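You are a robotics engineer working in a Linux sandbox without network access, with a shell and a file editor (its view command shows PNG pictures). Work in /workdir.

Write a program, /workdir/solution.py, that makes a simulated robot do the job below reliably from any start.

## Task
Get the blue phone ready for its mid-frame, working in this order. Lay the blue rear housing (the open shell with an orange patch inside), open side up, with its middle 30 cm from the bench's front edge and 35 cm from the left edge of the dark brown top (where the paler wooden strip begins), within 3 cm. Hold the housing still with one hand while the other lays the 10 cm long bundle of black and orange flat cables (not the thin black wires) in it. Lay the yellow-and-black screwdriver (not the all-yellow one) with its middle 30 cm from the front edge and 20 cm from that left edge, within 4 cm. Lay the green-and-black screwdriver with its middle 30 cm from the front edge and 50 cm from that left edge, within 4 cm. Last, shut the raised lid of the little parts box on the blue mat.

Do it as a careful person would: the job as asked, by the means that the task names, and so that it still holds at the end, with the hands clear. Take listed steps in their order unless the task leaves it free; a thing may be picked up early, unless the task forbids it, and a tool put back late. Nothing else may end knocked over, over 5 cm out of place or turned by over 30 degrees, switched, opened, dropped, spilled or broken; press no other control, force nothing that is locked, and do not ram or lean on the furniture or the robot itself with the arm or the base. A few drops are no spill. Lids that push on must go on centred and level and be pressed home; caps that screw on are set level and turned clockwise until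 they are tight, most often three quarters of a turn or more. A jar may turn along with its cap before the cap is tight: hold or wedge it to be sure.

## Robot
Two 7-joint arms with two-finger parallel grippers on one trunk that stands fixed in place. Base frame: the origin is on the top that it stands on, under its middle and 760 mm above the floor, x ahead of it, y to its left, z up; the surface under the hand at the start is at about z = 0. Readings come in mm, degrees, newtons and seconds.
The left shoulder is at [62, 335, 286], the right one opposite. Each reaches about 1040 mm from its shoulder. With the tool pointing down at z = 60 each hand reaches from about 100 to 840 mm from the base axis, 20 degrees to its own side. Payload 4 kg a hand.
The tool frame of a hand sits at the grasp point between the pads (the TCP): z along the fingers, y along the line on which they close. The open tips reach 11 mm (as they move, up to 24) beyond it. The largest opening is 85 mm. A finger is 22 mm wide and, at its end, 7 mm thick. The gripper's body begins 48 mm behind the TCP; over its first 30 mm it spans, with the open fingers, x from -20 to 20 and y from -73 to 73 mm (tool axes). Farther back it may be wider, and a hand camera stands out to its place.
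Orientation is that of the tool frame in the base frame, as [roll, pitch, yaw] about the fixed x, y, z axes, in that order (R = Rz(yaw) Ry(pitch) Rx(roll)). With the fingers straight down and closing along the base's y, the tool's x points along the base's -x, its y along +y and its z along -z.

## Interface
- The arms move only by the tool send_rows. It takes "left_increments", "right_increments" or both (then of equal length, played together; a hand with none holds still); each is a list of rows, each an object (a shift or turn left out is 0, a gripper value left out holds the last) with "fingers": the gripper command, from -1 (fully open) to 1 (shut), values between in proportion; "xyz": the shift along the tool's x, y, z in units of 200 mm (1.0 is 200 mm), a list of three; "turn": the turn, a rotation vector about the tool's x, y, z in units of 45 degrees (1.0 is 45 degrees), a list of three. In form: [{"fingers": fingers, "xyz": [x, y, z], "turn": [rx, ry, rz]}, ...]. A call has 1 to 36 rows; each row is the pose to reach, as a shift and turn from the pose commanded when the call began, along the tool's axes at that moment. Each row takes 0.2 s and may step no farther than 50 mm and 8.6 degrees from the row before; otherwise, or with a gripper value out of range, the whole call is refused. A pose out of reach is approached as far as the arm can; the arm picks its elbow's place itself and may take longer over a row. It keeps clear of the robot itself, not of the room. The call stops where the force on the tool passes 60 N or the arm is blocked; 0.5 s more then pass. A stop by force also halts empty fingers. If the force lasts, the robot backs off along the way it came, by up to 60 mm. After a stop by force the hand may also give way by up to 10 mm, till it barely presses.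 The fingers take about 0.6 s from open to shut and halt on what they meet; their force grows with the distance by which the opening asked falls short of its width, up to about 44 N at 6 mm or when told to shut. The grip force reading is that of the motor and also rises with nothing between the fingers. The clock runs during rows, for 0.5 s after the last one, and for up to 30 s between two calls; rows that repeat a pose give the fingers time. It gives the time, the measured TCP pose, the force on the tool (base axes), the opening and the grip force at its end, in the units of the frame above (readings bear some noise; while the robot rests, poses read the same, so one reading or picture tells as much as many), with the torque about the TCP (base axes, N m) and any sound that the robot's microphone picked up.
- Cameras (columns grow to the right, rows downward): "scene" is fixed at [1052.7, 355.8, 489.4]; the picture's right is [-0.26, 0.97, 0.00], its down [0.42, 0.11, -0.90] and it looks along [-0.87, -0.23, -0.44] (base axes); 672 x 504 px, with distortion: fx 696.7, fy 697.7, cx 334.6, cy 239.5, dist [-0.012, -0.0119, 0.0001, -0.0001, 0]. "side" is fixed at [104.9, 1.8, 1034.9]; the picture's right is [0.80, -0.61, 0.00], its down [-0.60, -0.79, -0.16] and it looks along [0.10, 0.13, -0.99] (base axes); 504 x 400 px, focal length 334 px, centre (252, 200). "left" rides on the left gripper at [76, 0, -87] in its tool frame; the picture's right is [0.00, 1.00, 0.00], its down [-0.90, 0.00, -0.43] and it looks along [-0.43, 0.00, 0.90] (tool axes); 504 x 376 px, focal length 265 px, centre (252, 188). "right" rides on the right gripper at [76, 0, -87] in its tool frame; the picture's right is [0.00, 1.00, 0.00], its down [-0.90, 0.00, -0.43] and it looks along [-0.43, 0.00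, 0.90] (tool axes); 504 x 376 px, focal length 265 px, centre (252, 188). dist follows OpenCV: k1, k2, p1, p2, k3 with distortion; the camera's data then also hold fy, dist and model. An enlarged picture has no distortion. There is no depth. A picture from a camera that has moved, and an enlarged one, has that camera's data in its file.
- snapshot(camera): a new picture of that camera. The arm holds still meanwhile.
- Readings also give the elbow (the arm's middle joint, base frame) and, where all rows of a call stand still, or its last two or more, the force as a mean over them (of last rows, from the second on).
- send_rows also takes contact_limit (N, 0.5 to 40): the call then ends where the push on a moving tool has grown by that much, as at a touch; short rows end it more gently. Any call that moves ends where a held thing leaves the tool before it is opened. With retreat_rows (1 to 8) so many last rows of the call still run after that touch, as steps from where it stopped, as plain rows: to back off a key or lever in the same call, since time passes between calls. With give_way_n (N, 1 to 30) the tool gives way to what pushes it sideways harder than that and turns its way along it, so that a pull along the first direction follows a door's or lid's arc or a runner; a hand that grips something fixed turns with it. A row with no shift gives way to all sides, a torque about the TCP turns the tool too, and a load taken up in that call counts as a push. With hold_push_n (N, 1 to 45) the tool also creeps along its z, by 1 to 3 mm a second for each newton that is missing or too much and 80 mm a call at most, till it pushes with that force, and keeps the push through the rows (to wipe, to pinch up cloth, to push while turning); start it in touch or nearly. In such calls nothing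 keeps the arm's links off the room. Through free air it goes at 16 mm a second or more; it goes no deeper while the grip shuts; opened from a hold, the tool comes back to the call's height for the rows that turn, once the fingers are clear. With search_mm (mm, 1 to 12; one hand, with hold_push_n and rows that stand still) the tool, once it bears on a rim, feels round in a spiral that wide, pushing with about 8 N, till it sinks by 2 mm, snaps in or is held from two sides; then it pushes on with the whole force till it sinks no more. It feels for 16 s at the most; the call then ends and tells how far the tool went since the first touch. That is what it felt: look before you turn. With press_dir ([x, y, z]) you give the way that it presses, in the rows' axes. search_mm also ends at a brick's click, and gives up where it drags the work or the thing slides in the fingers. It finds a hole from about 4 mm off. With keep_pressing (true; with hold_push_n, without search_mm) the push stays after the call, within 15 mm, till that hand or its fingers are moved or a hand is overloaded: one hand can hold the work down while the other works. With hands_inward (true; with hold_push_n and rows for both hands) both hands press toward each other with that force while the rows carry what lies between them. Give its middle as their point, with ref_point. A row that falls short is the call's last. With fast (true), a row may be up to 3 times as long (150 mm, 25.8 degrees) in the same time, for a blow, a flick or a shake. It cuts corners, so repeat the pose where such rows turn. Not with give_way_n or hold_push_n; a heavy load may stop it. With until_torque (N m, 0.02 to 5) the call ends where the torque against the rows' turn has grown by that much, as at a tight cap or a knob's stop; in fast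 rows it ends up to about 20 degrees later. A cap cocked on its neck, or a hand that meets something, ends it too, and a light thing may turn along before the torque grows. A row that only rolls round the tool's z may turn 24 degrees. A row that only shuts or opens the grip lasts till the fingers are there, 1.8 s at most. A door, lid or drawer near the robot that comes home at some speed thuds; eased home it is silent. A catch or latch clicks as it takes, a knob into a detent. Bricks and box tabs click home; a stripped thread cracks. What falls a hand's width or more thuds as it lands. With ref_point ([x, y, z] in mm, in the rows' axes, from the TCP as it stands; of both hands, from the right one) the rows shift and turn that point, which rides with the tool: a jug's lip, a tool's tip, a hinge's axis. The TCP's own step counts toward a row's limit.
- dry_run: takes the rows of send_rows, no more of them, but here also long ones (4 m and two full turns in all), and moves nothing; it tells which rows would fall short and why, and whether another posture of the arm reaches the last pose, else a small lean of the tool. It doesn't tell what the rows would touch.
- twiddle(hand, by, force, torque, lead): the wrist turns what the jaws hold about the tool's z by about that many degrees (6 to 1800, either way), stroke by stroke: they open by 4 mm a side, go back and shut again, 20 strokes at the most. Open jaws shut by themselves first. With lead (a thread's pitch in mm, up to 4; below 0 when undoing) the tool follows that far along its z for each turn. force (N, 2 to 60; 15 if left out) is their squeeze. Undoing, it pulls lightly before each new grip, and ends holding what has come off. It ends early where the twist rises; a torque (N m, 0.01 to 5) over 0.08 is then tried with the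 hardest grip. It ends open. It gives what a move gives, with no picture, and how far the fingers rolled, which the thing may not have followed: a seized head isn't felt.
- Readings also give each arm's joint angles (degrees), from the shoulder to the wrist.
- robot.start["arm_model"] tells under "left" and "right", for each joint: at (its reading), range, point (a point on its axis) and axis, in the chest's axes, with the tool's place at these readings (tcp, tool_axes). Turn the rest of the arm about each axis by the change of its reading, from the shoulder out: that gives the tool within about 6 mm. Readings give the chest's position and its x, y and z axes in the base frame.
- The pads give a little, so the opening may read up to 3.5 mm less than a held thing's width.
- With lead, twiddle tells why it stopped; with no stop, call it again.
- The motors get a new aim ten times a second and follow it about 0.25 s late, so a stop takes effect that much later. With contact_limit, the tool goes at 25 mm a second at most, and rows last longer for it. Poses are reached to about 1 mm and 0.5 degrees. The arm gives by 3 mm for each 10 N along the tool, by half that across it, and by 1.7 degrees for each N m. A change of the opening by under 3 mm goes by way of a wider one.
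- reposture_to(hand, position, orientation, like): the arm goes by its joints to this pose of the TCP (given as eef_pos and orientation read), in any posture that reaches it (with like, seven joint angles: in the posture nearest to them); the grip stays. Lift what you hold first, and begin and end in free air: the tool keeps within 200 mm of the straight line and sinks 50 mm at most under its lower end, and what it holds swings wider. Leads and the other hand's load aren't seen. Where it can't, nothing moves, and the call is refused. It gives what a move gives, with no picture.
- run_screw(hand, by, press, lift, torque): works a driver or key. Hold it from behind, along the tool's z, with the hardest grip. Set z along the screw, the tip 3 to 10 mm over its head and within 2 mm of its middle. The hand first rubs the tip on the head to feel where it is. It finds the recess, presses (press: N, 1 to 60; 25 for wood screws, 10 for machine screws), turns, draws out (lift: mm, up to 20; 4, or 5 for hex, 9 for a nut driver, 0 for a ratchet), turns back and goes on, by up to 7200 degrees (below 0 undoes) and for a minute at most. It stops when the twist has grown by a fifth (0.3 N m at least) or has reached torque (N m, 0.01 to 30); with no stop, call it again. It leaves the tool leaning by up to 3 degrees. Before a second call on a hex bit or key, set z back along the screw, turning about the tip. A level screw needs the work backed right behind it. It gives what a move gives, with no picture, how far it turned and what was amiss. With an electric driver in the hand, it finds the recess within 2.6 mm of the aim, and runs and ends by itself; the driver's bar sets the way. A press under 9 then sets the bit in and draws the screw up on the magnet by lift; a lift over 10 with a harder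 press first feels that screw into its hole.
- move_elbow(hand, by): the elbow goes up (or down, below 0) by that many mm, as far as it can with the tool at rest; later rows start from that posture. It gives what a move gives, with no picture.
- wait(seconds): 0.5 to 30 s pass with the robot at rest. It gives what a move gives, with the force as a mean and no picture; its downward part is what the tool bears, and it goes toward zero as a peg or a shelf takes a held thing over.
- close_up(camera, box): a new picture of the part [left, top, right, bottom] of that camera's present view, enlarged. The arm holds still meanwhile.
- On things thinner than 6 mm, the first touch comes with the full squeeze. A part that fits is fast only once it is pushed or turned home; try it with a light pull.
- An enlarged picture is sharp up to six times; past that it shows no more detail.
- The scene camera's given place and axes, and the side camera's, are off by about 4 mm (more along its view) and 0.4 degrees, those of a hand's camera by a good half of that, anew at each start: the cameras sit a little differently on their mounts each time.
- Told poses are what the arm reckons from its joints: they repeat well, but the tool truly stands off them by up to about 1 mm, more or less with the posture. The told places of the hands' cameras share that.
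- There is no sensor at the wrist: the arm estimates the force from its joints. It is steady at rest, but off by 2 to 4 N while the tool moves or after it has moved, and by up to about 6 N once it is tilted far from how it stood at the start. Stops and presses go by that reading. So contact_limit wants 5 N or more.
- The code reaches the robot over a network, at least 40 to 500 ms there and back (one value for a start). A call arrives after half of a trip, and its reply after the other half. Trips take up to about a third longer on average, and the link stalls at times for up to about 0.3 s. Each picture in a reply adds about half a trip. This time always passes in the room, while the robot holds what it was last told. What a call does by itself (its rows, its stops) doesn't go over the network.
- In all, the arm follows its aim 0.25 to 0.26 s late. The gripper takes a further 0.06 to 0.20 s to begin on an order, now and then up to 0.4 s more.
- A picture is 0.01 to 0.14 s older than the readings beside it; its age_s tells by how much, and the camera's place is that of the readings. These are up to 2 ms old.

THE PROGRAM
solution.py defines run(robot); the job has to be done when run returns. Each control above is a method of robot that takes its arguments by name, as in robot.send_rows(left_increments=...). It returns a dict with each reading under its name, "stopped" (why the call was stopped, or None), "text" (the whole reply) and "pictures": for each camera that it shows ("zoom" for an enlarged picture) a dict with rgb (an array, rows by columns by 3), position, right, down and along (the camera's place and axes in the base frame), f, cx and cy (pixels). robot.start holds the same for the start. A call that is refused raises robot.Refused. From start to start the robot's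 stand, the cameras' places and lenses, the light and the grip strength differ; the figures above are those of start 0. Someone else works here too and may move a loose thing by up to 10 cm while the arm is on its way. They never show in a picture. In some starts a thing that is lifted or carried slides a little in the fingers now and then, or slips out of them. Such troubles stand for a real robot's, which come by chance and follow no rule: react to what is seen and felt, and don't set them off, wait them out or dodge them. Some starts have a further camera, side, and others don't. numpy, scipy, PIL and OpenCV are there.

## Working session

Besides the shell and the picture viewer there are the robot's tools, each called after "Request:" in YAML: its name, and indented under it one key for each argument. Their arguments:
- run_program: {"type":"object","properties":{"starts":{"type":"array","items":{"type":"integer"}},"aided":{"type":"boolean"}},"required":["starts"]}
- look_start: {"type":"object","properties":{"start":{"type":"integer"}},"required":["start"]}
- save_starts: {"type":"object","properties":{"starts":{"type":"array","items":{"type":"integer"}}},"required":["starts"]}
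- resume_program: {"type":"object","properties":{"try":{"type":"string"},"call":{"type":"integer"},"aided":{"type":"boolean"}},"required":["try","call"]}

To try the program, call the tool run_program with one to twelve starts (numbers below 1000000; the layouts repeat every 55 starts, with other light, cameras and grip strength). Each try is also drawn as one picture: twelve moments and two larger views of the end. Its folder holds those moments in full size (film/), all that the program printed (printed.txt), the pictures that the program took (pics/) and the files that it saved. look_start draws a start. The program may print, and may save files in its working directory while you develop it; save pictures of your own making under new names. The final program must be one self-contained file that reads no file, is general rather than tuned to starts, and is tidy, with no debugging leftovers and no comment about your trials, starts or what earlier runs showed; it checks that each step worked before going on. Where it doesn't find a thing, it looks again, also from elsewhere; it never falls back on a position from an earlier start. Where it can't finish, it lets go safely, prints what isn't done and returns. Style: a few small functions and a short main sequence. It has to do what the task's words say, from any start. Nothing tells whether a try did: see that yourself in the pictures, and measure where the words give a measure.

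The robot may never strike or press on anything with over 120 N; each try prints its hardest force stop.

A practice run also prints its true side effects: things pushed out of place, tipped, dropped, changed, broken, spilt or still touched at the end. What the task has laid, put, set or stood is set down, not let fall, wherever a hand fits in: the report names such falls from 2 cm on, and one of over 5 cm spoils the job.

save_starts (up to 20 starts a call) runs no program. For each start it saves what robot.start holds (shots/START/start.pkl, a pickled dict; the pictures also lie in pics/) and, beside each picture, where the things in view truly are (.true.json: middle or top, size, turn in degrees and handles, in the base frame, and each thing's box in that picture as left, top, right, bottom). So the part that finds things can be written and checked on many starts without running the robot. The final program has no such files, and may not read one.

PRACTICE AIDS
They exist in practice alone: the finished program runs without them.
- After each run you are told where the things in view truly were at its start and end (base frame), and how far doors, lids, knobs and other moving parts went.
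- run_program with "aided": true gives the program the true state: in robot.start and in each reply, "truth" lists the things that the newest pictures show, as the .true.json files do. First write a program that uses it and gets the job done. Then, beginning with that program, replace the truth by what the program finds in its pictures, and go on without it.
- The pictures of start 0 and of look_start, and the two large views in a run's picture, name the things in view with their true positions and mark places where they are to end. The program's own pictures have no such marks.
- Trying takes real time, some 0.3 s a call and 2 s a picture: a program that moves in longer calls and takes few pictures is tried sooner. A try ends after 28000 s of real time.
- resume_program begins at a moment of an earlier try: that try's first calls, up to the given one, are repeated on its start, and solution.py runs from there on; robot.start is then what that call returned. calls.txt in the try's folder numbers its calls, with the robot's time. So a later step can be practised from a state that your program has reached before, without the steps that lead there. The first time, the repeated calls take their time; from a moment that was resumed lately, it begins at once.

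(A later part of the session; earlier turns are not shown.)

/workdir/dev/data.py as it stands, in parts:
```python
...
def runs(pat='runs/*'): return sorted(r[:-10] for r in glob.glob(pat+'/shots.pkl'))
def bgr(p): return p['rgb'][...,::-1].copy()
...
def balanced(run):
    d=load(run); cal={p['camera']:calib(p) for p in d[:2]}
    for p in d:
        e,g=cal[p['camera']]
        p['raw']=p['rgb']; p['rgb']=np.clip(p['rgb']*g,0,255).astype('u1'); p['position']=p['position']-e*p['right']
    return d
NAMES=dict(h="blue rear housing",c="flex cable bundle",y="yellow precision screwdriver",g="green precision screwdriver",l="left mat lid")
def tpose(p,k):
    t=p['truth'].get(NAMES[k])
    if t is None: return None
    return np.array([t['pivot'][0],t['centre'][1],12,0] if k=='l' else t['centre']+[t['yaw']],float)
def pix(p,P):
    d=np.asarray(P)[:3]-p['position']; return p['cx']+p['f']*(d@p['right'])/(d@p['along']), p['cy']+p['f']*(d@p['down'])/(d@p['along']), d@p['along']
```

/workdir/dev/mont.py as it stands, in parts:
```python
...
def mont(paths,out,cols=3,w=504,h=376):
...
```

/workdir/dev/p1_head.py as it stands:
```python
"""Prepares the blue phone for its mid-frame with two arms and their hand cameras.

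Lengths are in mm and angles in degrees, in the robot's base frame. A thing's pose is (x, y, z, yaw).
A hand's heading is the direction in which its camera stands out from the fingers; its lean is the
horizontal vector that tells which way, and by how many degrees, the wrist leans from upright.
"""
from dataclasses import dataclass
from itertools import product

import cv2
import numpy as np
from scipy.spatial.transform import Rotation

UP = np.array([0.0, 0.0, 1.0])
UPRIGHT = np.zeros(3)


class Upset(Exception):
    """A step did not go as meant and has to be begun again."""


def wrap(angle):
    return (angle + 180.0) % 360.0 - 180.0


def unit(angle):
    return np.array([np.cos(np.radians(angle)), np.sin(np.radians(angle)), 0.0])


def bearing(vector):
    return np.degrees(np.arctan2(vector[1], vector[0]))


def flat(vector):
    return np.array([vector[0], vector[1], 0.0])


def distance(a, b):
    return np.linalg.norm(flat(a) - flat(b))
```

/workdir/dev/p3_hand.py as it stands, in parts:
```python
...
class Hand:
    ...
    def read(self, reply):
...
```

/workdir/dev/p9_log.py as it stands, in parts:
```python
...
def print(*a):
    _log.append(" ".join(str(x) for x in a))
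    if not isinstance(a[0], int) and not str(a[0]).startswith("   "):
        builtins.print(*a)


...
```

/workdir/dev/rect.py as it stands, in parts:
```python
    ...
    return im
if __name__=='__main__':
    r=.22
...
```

View /workdir/v/a.png

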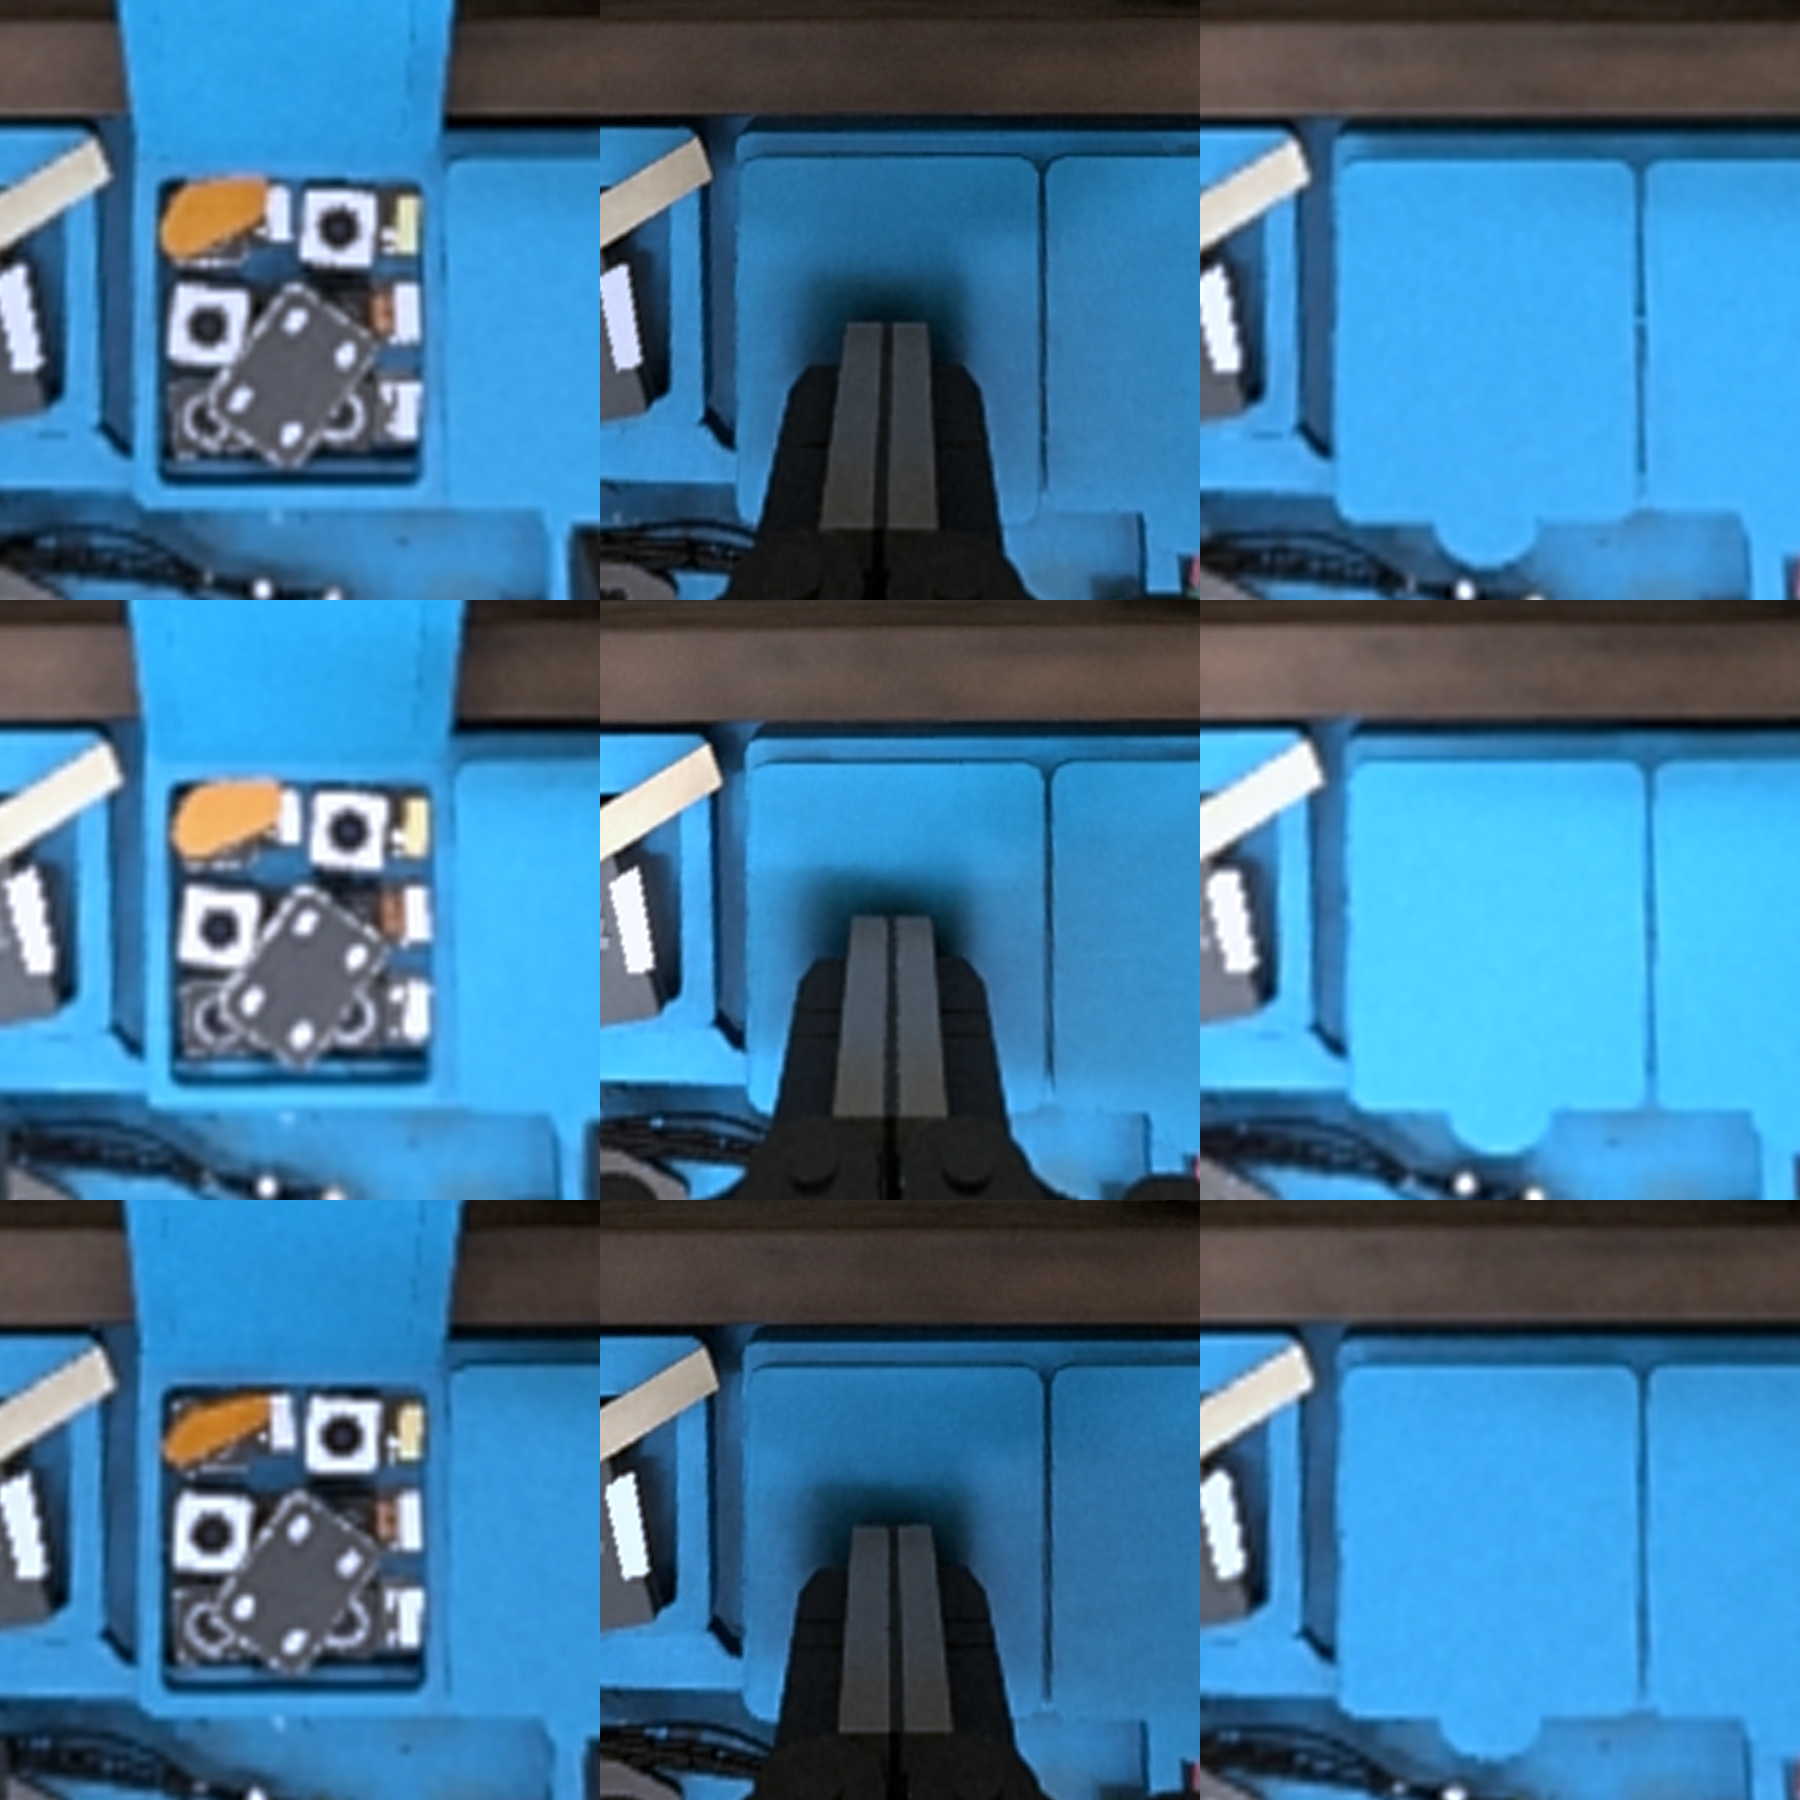

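```bash
cd /workdir && sed -n '128,136p' runs/008_start8/calls.txt | cut -c1-200; cat > solution.py <<'E'
def run(robot):
    for f in (8,14,20,26):
        r=robot.send_rows(left_increments=[{"fingers":1}]*12,hold_push_n=f)
        print(f,r["left_eef_pos"],r["left_force"],[l for l in r["text"].split("\n") if "heard" in l or "push" in l or "stop" in l])
        r=robot.snapshot(camera="left")
        print([(t["name"],t.get("now"),t["centre"]) for t in r["truth"] if t["name"] in("left mat lid","orange flex tab")])
    robot.send_rows(left_increments=[{"xyz":[0,0,-.1]},{"xyz":[0,0,-.3]}])
E
```

```text
128 226.0 s send_rows
129 229.4 s send_rows
130 232.7 s send_rows
131 232.8 s snapshot
132 236.8 s send_rows
133 236.9 s snapshot
134 238.3 s send_rows
135 240.3 s send_rows
136 241.4 s send_rows
```

Request:
resume_program:
  try: "008_start8"
  call: 130
  aided: true

```text
start 8: the program ran to its end; ended at 246 s after 9 calls; force stops 0; side effects: none; picture: runs/009_start8/film.png
truly, at the start (base frame, mm): blue rear housing middle [376.0, 240.0, 10.0], turned 48.0 degrees; repair bench top [244.0, -232.0, 0.0], turned -90.0 degrees; flex cable bundle middle [568.0, 172.0, 12.0], turned 93.0 degrees; yellow precision screwdriver middle [421.0, 115.0, 10.0], turned -156.0 degrees; green precision screwdriver middle [425.0, 71.0, 10.0], turned -6.0 degrees; left mat lid middle [619.0, 35.0, 29.0], turned to 142.0 degrees (shut 0.0, open 142.0); alcohol spray bottle trigger middle [560.0, -264.0, 180.0], turned to -0.0 degrees (shut 0.0, open 20.0); teal main board middle [412.0, 390.0, 12.0], turned 0.0 degrees; small shield can middle [549.0, 423.0, 28.0], turned -78.0 degrees; small shield can middle [539.0, 446.0, 28.0], turned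 -48.0 degrees; flux syringe middle [479.0, 341.0, 12.0], turned -88.0 degrees; rusty vibration motor middle [546.0, 434.0, 30.0], turned -163.0 degrees; brown wick carton middle [485.0, 387.0, 7.0], turned 14.0 degrees; magnifying glass middle [421.0, 429.0, 6.0], turned 177.0 degrees; earpiece speaker middle [566.0, 418.0, 33.0], turned -19.0 degrees; copper-shielded board middle [407.0, 368.0, 6.0], turned 10.0 degrees
truly, at the end (base frame, mm): blue rear housing middle [191.0, 61.0, 4.0], turned -16.0 degrees; repair bench top [244.0, -232.0, 0.0], turned -90.0 degrees; flex cable bundle middle [180.0, 64.0, 8.0], turned -20.0 degrees; yellow precision screwdriver middle [190.0, 214.0, 8.0], turned 180.0 degrees; green precision screwdriver middle [189.0, -90.0, 8.0], turned 0.0 degrees; left mat lid middle [569.0, 34.0, 12.0], turned to -0.0 degrees (shut 0.0, open 142.0); large ringer speaker middle [563.0, 34.0, 8.0], turned -35.0 degrees; large camera module middle [584.0, 23.0, 4.0], turned -94.0 degrees; middle mat lid middle [569.0, -11.0, 12.0], turned to -0.0 degrees (shut 0.0, open 142.0); metal bracket strip middle [590.0, 73.0, 9.0], turned 122.0 degrees; grey loudspeaker module middle [573.0, 86.0, 7.0], turned 31.0 degrees; white side key middle [575.0, 94.0, 9.0], turned 134.0 degrees; brown camera cover middle [525.0, 82.0, 3.0], turned 79.0 degrees; antenna lead bundle middle [533.0, 99.0, 7.0], turned 91.0 degrees; pink SIM tray middle [533.0, -29.0, 3.0], turned -95.0 degrees; charging port middle [555.0, 108.0, 9.0], turned -92.0 degrees
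truly, parts that move: left mat lid turns from 0 (shut) to 142 (open) degrees: 142 at the start, -0.1 to 142 on the way, -0 at the end; alcohol spray bottle trigger turns from 0 (shut) to 20 (open) degrees: -0 at the start, -0 to -0 on the way, -0 at the end; middle mat lid turns from 0 (shut) to 142 (open) degrees: -0 at the start, -0 to -0 on the way, -0 at the end
8 [564.7, 35.4, 37.5] [-3.6, 0.6, 7.8] []
[('left mat lid', 2.0, [569.0, 35.0, 13.0]), ('orange flex tab', None, [588.0, 46.0, 9.0])]
14 [565.0, 35.1, 35.8] [-5.8, 3.9, 13.3] ['heard: thud']
[('left mat lid', -0.1, [569.0, 35.0, 12.0]), ('orange flex tab', None, [588.0, 46.0, 7.0])]
20 [565.1, 35.0, 35.6] [-7.6, 3.9, 20.8] []
[('left mat lid', -0.1, [569.0, 35.0, 12.0]), ('orange flex tab', None, [588.0, 45.0, 7.0])]
26 [565.2, 34.8, 35.5] [-10.4, 5.0, 25.8] []
[('left mat lid', -0.1, [569.0, 34.0, 12.0]), ('orange flex tab', None, [589.0, 45.0, 7.0])]
```

```bash
cd /workdir && cat > dev/p2_see.py <<'E'
# ---------------------------------------------------------------- seeing

COLOURS = ("mat", "navy", "orange", "yellow", "green", "black", "handle", "flex", "bare")


def ramp(value, zero, one):
    return np.clip((value - zero) / (one - zero), 0, 1)


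def colour_maps(rgb):
    """How well each pixel fits each of COLOURS, from 0 to 1."""
    hue, sat, val = cv2.split(cv2.cvtColor(rgb / np.float32(255), cv2.COLOR_RGB2HSV))
    chroma = sat * val

    def tint(low, high, least):
        return ramp(hue, low - 3, low + 3) * ramp(hue, high + 3, high - 3) * ramp(chroma, 0.7 * least, 1.3 * least)

    mat, navy = tint(192, 211, 0.14) * ramp(sat, 0.3, 0.5), tint(211, 240, 0.07)
    orange, yellow, green = tint(15, 42, 0.18), tint(43, 70, 0.2), tint(95, 165, 0.14)
    wood = tint(5, 40, 0.045)
    black = ramp(val, 0.75, 0.45) * ramp(chroma, 0.16, 0.08) * (1 - wood)
    handle, flex = np.minimum(1, black + yellow + green), np.minimum(1, black + orange + green)
    return np.stack([mat, navy, orange, yellow, green, black, handle, flex, np.maximum(mat, wood)])


def sample(picture, points, layers):
    """Reads the given layers of the picture where rows of points show; 0 where they are out of sight."""
    rays = (points - picture["position"]) @ np.transpose([picture["right"], picture["down"], picture["along"]])
    scale = picture["f"] / np.maximum(rays[..., 2], 1)
    col, row = (np.float32(picture[centre] - 0.5 + scale * rays[..., k]) for k, centre in enumerate(("cx", "cy")))
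    return [cv2.remap(layer, col, row, cv2.INTER_LINEAR) for layer in layers]


def patch(colour, weight, along, across, slope=0.0):
    """A rectangle of a thing that has the colour or, with a negative weight, lacks it."""
    x, y = np.meshgrid(*(np.linspace(low, high, int(np.clip((high - low) / 3 + 1, 2, 12))) for low, high in (along, across)))
    return COLOURS.index(colour), weight, np.stack([x, y, slope * x], -1).reshape(-1, 3)


def mirrored(colour, weight, along, across, slope=0.0):
    return [patch(colour, weight / 2, along, (side * across[0], side * across[1])[::side], slope) for side in (1, -1)]


def place_points(poses, points):
    """Where points of a thing lie for each of its poses."""
    x, y, z, yaw = np.atleast_2d(poses).T[..., None]
    cos, sin = np.cos(np.radians(yaw)), np.sin(np.radians(yaw))
    along, across, up = points.T
    return np.stack([x + cos * along - sin * across, y + sin * along + cos * across, z + up], -1)


def fit(picture, pattern, poses):
    """How well the picture shows the pattern at each pose, from -1 to 1; what is hidden counts against it a little."""
    agreed, weighed = 0.0, 0.0
    for colour, weight, points in pattern:
        value, seen = sample(picture, place_points(poses, points), (picture["colours"][colour], picture["clear"]))
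        agreed += weight * (seen * (2 * value - 1)).mean(1)
        weighed += abs(weight) * (0.8 * seen.mean(1) + 0.2)
    return agreed / weighed


def refine(picture, pattern, pose):
    moves = np.array(list(product((0, -1, 1), (0, -1, 1), (0,), (0, -1, 1))))
    for step in (4, 4, 3, 2, 2, 1, 1, 0.5, 0.5):
        scores = fit(picture, pattern, pose + step * moves)
        pose = pose + step * moves[scores.argmax()]
    return scores.max(), pose


def best_fit(picture, thing, pattern):
    """Tries the pattern at every turn wherever the colour of its first patch shows; returns the best score and pose."""
    colour, _, points = pattern[0]
    key = points.mean(0, keepdims=True)
    x, y = np.mgrid[-400:400:4, -400:400:4] + picture["position"][:2, None, None]
    spots = np.stack([x, y, np.full_like(x, thing.level + key[0, 2])], -1)
    spots = spots[np.prod(sample(picture, spots, (picture["colours"][colour], picture["clear"])), 0) > 0.5]
    spots = spots[::1 + len(spots) * len(thing.yaws) // 30000]
    if len(spots) == 0:
        return -1.0, None
    poses = np.array([np.c_[spots - place_points([0, 0, 0, yaw], key)[0], np.full(len(spots), yaw)] for yaw in thing.yaws])
    scores = np.concatenate([fit(picture, pattern, turned) for turned in poses])
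    return max((refine(picture, pattern, pose) for pose in poses.reshape(-1, 4)[np.argsort(-scores)[:6]]), key=lambda found: found[0])


def match(picture, thing):
    """The thing's pose in the picture, or None."""
    score, pose = max((best_fit(picture, thing, pattern) for pattern in thing.patterns), key=lambda found: found[0])
    return pose if score > thing.least else None
E
cat > dev/p2_things.py <<'E'


# ---------------------------------------------------------------- the things

@dataclass
class Thing:
    name: str
    patterns: list                  # how it looks from above, x along its length
    level: float                    # the height of that pattern
    least: float = 0.5              # the fit from which it counts as seen
    yaws: range = range(0, 360, 10)
    opening: float = 85.0
    width: tuple = ()               # what the fingers read when they hold it
    grips: tuple = ()               # places along it where it can be taken
    side: float = 0.0               # how far to its left those places lie
    gap: float = 1.0                # the room left under the fingertips
    pose: np.ndarray = None         # where it was last seen


def housing_pattern():
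    return [patch("orange", 2, (32, 54), (-4, 22)), patch("orange", 0.5, (14, 26), (0, 22)),
            *mirrored("navy", 3, (-62, 62), (32, 36)), *mirrored("navy", -3, (-62, 62), (39.5, 43.5)),
            *mirrored("navy", 1, (-62, 62), (26, 30)),
            patch("navy", 1, (-75, -69), (-24, 24)), patch("navy", -1, (-85, -79), (-24, 24)),
            patch("navy", 1, (69, 75), (-24, 24)), patch("navy", -1, (79, 85), (-24, 24))]


def cables_pattern():
    return [patch("green", 2, (9, 15), (-3, 14)), patch("orange", 2, (-33, -7), (-7, 0)),
            patch("black", 1.5, (-26, 4), (7, 15)), patch("black", 1, (19, 42), (6, 15)),
            patch("black", 0.5, (34, 42), (-10, -3)), patch("flex", 0.5, (-47, -36), (-10, 2)),
            patch("flex", -1, (-40, 20), (21, 25)), patch("flex", -1, (-15, 22), (-18, -13))]


def screwdriver_pattern(colour):
    return [patch(colour, 3, (-27, 0), (-5, 5)), patch("black", 2, (-60, -33), (-4, 4)),
            patch(colour, -1, (-60, -48), (-4, 4)), patch("handle", 1, (4, 30), (-4, 4)),
            *mirrored("handle", -2, (-60, 30), (10, 13)), *mirrored(colour, -1, (-27, 0), (10, 13)),
            patch("handle", -0.5, (-71, -66), (-4, 4))]


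def lid_pattern():
    return [patch("mat", 2, (4, 39), (-19, 19), 0.78), *mirrored("mat", 1, (16, 39), (17, 21), 0.78),
            *mirrored("mat", -2, (18, 44), (25, 31), 0.78), *mirrored("mat", -1, (44, 50), (12, 22), 0.78),
            patch("mat", -2, (-44, -5), (-17, 17)), *mirrored("mat", 0.5, (-44, -5), (21, 23))]


HOUSING = Thing("blue rear housing", [housing_pattern()], 10, width=(70, 79), grips=(-32, -16, 0, 16, 32))
CABLES = Thing("flex cable bundle", [cables_pattern()], 13, opening=44, width=(12, 36), grips=(0, 8, -8), side=7)
YELLOW = Thing("yellow precision screwdriver", [screwdriver_pattern("yellow")], 10, opening=38, width=(10, 22), grips=(-14, -22, -6), gap=2.5)
GREEN = Thing("green precision screwdriver", [screwdriver_pattern("green")], 10, opening=38, width=(10, 22), grips=(-14, -22, -6), gap=2.5)
LID = Thing("left mat lid", [lid_pattern()], 12, yaws=range(-20, 21, 10))
E
cat > dev/evalm.py <<'E'
import sys,time; sys.path.insert(0,'dev')
from data import *
exec(''.join(open('dev/'+f).read() for f in ('p1_head.py','p2_see.py','p2_things.py')))
T=dict(h=HOUSING,c=CABLES,y=YELLOW,g=GREEN,l=LID)
def prep(p):
    p['colours']=colour_maps(p['rgb'])
    row,col=np.indices(p['rgb'].shape[:2])
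    p['clear']=np.float32((row<205)|((row<340)&(abs(col-p['cx'])<p['f']*(p['opening']/2-1)/125)))
    return p
def draw(p,th,pose,pat=None):
    im=bgr(p)
    for c,w,pts in pat or th.patterns[0]:
        for P in place_points(pose,pts)[0]:
            u,v,_=pix(p,P); cv2.circle(im,(int(u),int(v)),0,(0,255,0) if w>0 else (255,0,255),-1)
    return im
if __name__=='__main__':
    ks=sys.argv[1]; D=[p for r in runs(sys.argv[2]) for p in balanced(r)[2:]]
    from mont import mont
    for k in ks:
        th=T[k]; R=[]; t0=time.time()
        for p in D:
            prep(p); s,pose=max((best_fit(p,th,pt) for pt in th.patterns),key=lambda f:f[0]); q=tpose(p,k); del p['colours'],p['clear']
            if k=='l' and q is not None and p['truth'][NAMES[k]]['now']<100: q=None
            vis=False; e=None
            if q is not None:
                u,v,z=pix(p,q); vis=abs(u-252)<170 and 25<v<190 and z<400 and q[2]<25
                if pose is not None:
                    d=pose-q; e=(d[:2]@unit(q[3])[:2],d[:2]@unit(q[3]+90)[:2],wrap(d[3]),z)
            ok=e is not None and np.hypot(e[0],e[1])<15+max(0,q[2]-15)*1.5 and abs(e[2])<15
            R.append((s,ok,vis,e,p,pose))
        print(k,'time/pic %.2f'%((time.time()-t0)/len(D)))
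        good=[r for r in R if r[1] and r[2]]; bad=sorted([r for r in R if not r[1] and r[5] is not None],key=lambda r:-r[0]); miss=[r for r in R if r[2] and not r[1]]
        print('  true scores',len(good),np.percentile([r[0] for r in good],[0,5,25,50,100]).round(2),' missed',len(miss))
        print('  false top',[(round(float(r[0]),2),r[4]['run'][5:],r[4]['call']) for r in bad[:6]])
        for lo,hi in ((0,170),(170,260),(260,500)):
            E=np.array([r[3][:3] for r in R if r[1] and r[0]>th.least and lo<=r[3][3]<hi and tpose(r[4],k)[2]<25])
            if len(E): print('  depth',lo,hi,len(E),'mean',E.mean(0).round(1),'sd',E.std(0).round(1),'max',abs(E).max(0).round(1))
        show=sorted(good,key=lambda r:r[0])[:4]+miss[:4]+bad[:4]
        ims=[]
        for r in show:
            im=draw(r[4],th,r[5]) if r[5] is not None else bgr(r[4]); cv2.putText(im,f"{r[0]:.2f} {r[1]} {r[4]['run'][5:]} {r[4]['call']}",(5,370),0,.6,(0,255,255),2); ims.append(im)
        mont(ims,f'v/{k}.png',cols=4)
E
(python3 dev/evalm.py hc 'runs/008*' > /tmp/o1 & python3 dev/evalm.py ygl 'runs/008*' > /tmp/o2; wait); cat /tmp/o1 /tmp/o2
```

```text
h time/pic 0.39
  true scores 58 [0.5  0.58 0.67 0.74 0.93]  missed 1
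  false top [(0.61, '008_start4', 98), (0.58, '008_start5', 81), (0.57, '008_start5', 101), (0.51, '008_start11', 100), (0.49, '008_start11', 80), (0.49, '008_start8', 99)]
  depth 0 170 13 mean [-0.  -0.2 -0.3] sd [3.1 0.9 0.5] max [9.2 1.6 1. ]
  depth 170 260 45 mean [0.6 0.5 0.1] sd [2.  2.  0.6] max [4.2 7.4 1. ]
  depth 260 500 29 mean [ 4.5  2.6 -0.1] sd [3.1 3.1 0.8] max [10.6  9.5  2. ]
c time/pic 0.08
  true scores 22 [0.53 0.54 0.66 0.69 0.79]  missed 3
  false top [(0.65, '008_start2', 101), (0.62, '008_start2', 72), (0.61, '008_start3', 117), (0.53, '008_start2', 130), (0.47, '008_start3', 136), (0.46, '008_start11', 85)]
  depth 0 170 14 mean [-0.7 -0.2  1.1] sd [1.7 1.1 1.8] max [3.6 1.9 5.5]
  depth 170 260 34 mean [-3.5 -0.1  1. ] sd [2.3 3.1 2.5] max [7.2 9.1 7. ]
  depth 260 500 14 mean [-3.9  0.4  2.2] sd [1.4 2.6 1.8] max [6.1 5.8 5.5]
y time/pic 0.13
  true scores 30 [0.77 0.83 0.89 0.9  0.94]  missed 1
  false top [(0.88, '008_start3', 37), (0.81, '008_start2', 180), (0.8, '008_start5', 101), (0.79, '008_start2', 175), (0.78, '008_start3', 138), (0.78, '008_start8', 104)]
  depth 0 170 14 mean [ 1.8 -0.4  1. ] sd [2.2 1.4 1.7] max [7.2 2.9 4. ]
  depth 170 260 27 mean [ 1.6 -1.4 -0.5] sd [1.7 1.8 1.6] max [5.5 5.7 4. ]
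  depth 260 500 29 mean [ 0.6 -1.   0.2] sd [1.8 1.6 1.2] max [3.6 3.6 2.5]
g time/pic 0.09
  true scores 38 [0.82 0.85 0.92 0.93 0.99]  missed 0
  false top [(0.72, '008_start2', 101), (0.71, '008_start2', 72), (0.71, '008_start11', 44), (0.7, '008_start8', 43), (0.69, '008_start2', 130), (0.6, '008_start8', 131)]
  depth 0 170 15 mean [-5.   2.7  1. ] sd [2.2 2.1 2.3] max [7.9 7.1 5. ]
  depth 170 260 19 mean [-3.4  1.6 -0.2] sd [1.8 1.5 1. ] max [6.8 5.4 3. ]
  depth 260 500 27 mean [-2.3  2.2  0.6] sd [2.2 1.5 1.9] max [5.7 4.4 7. ]
l time/pic 0.35
  true scores 18 [0.92 0.94 0.95 0.96 0.98]  missed 0
  false top [(0.74, '008_start2', 12), (0.74, '008_start5', 14), (0.74, '008_start11', 13), (0.73, '008_start8', 12), (0.72, '008_start5', 86), (0.72, '008_start8', 84)]
  depth 170 260 9 mean [ 0.1  1.  -0.3] sd [3.5 1.1 1.5] max [8.9 3.4 2.5]
  depth 260 500 10 mean [ 1.3  1.4 -1.9] sd [1.5 1.8 0.6] max [5.2 3.6 3. ]
```

```bash
cd /workdir && python3 -c "
import cv2,numpy as np
cv2.imwrite('v/a.png',np.vstack([cv2.imread(f'v/{k}.png') for k in 'hc']))
cv2.imwrite('v/b.png',np.vstack([cv2.imread(f'v/{k}.png') for k in 'yg']))"
```

```text
(no output)
```

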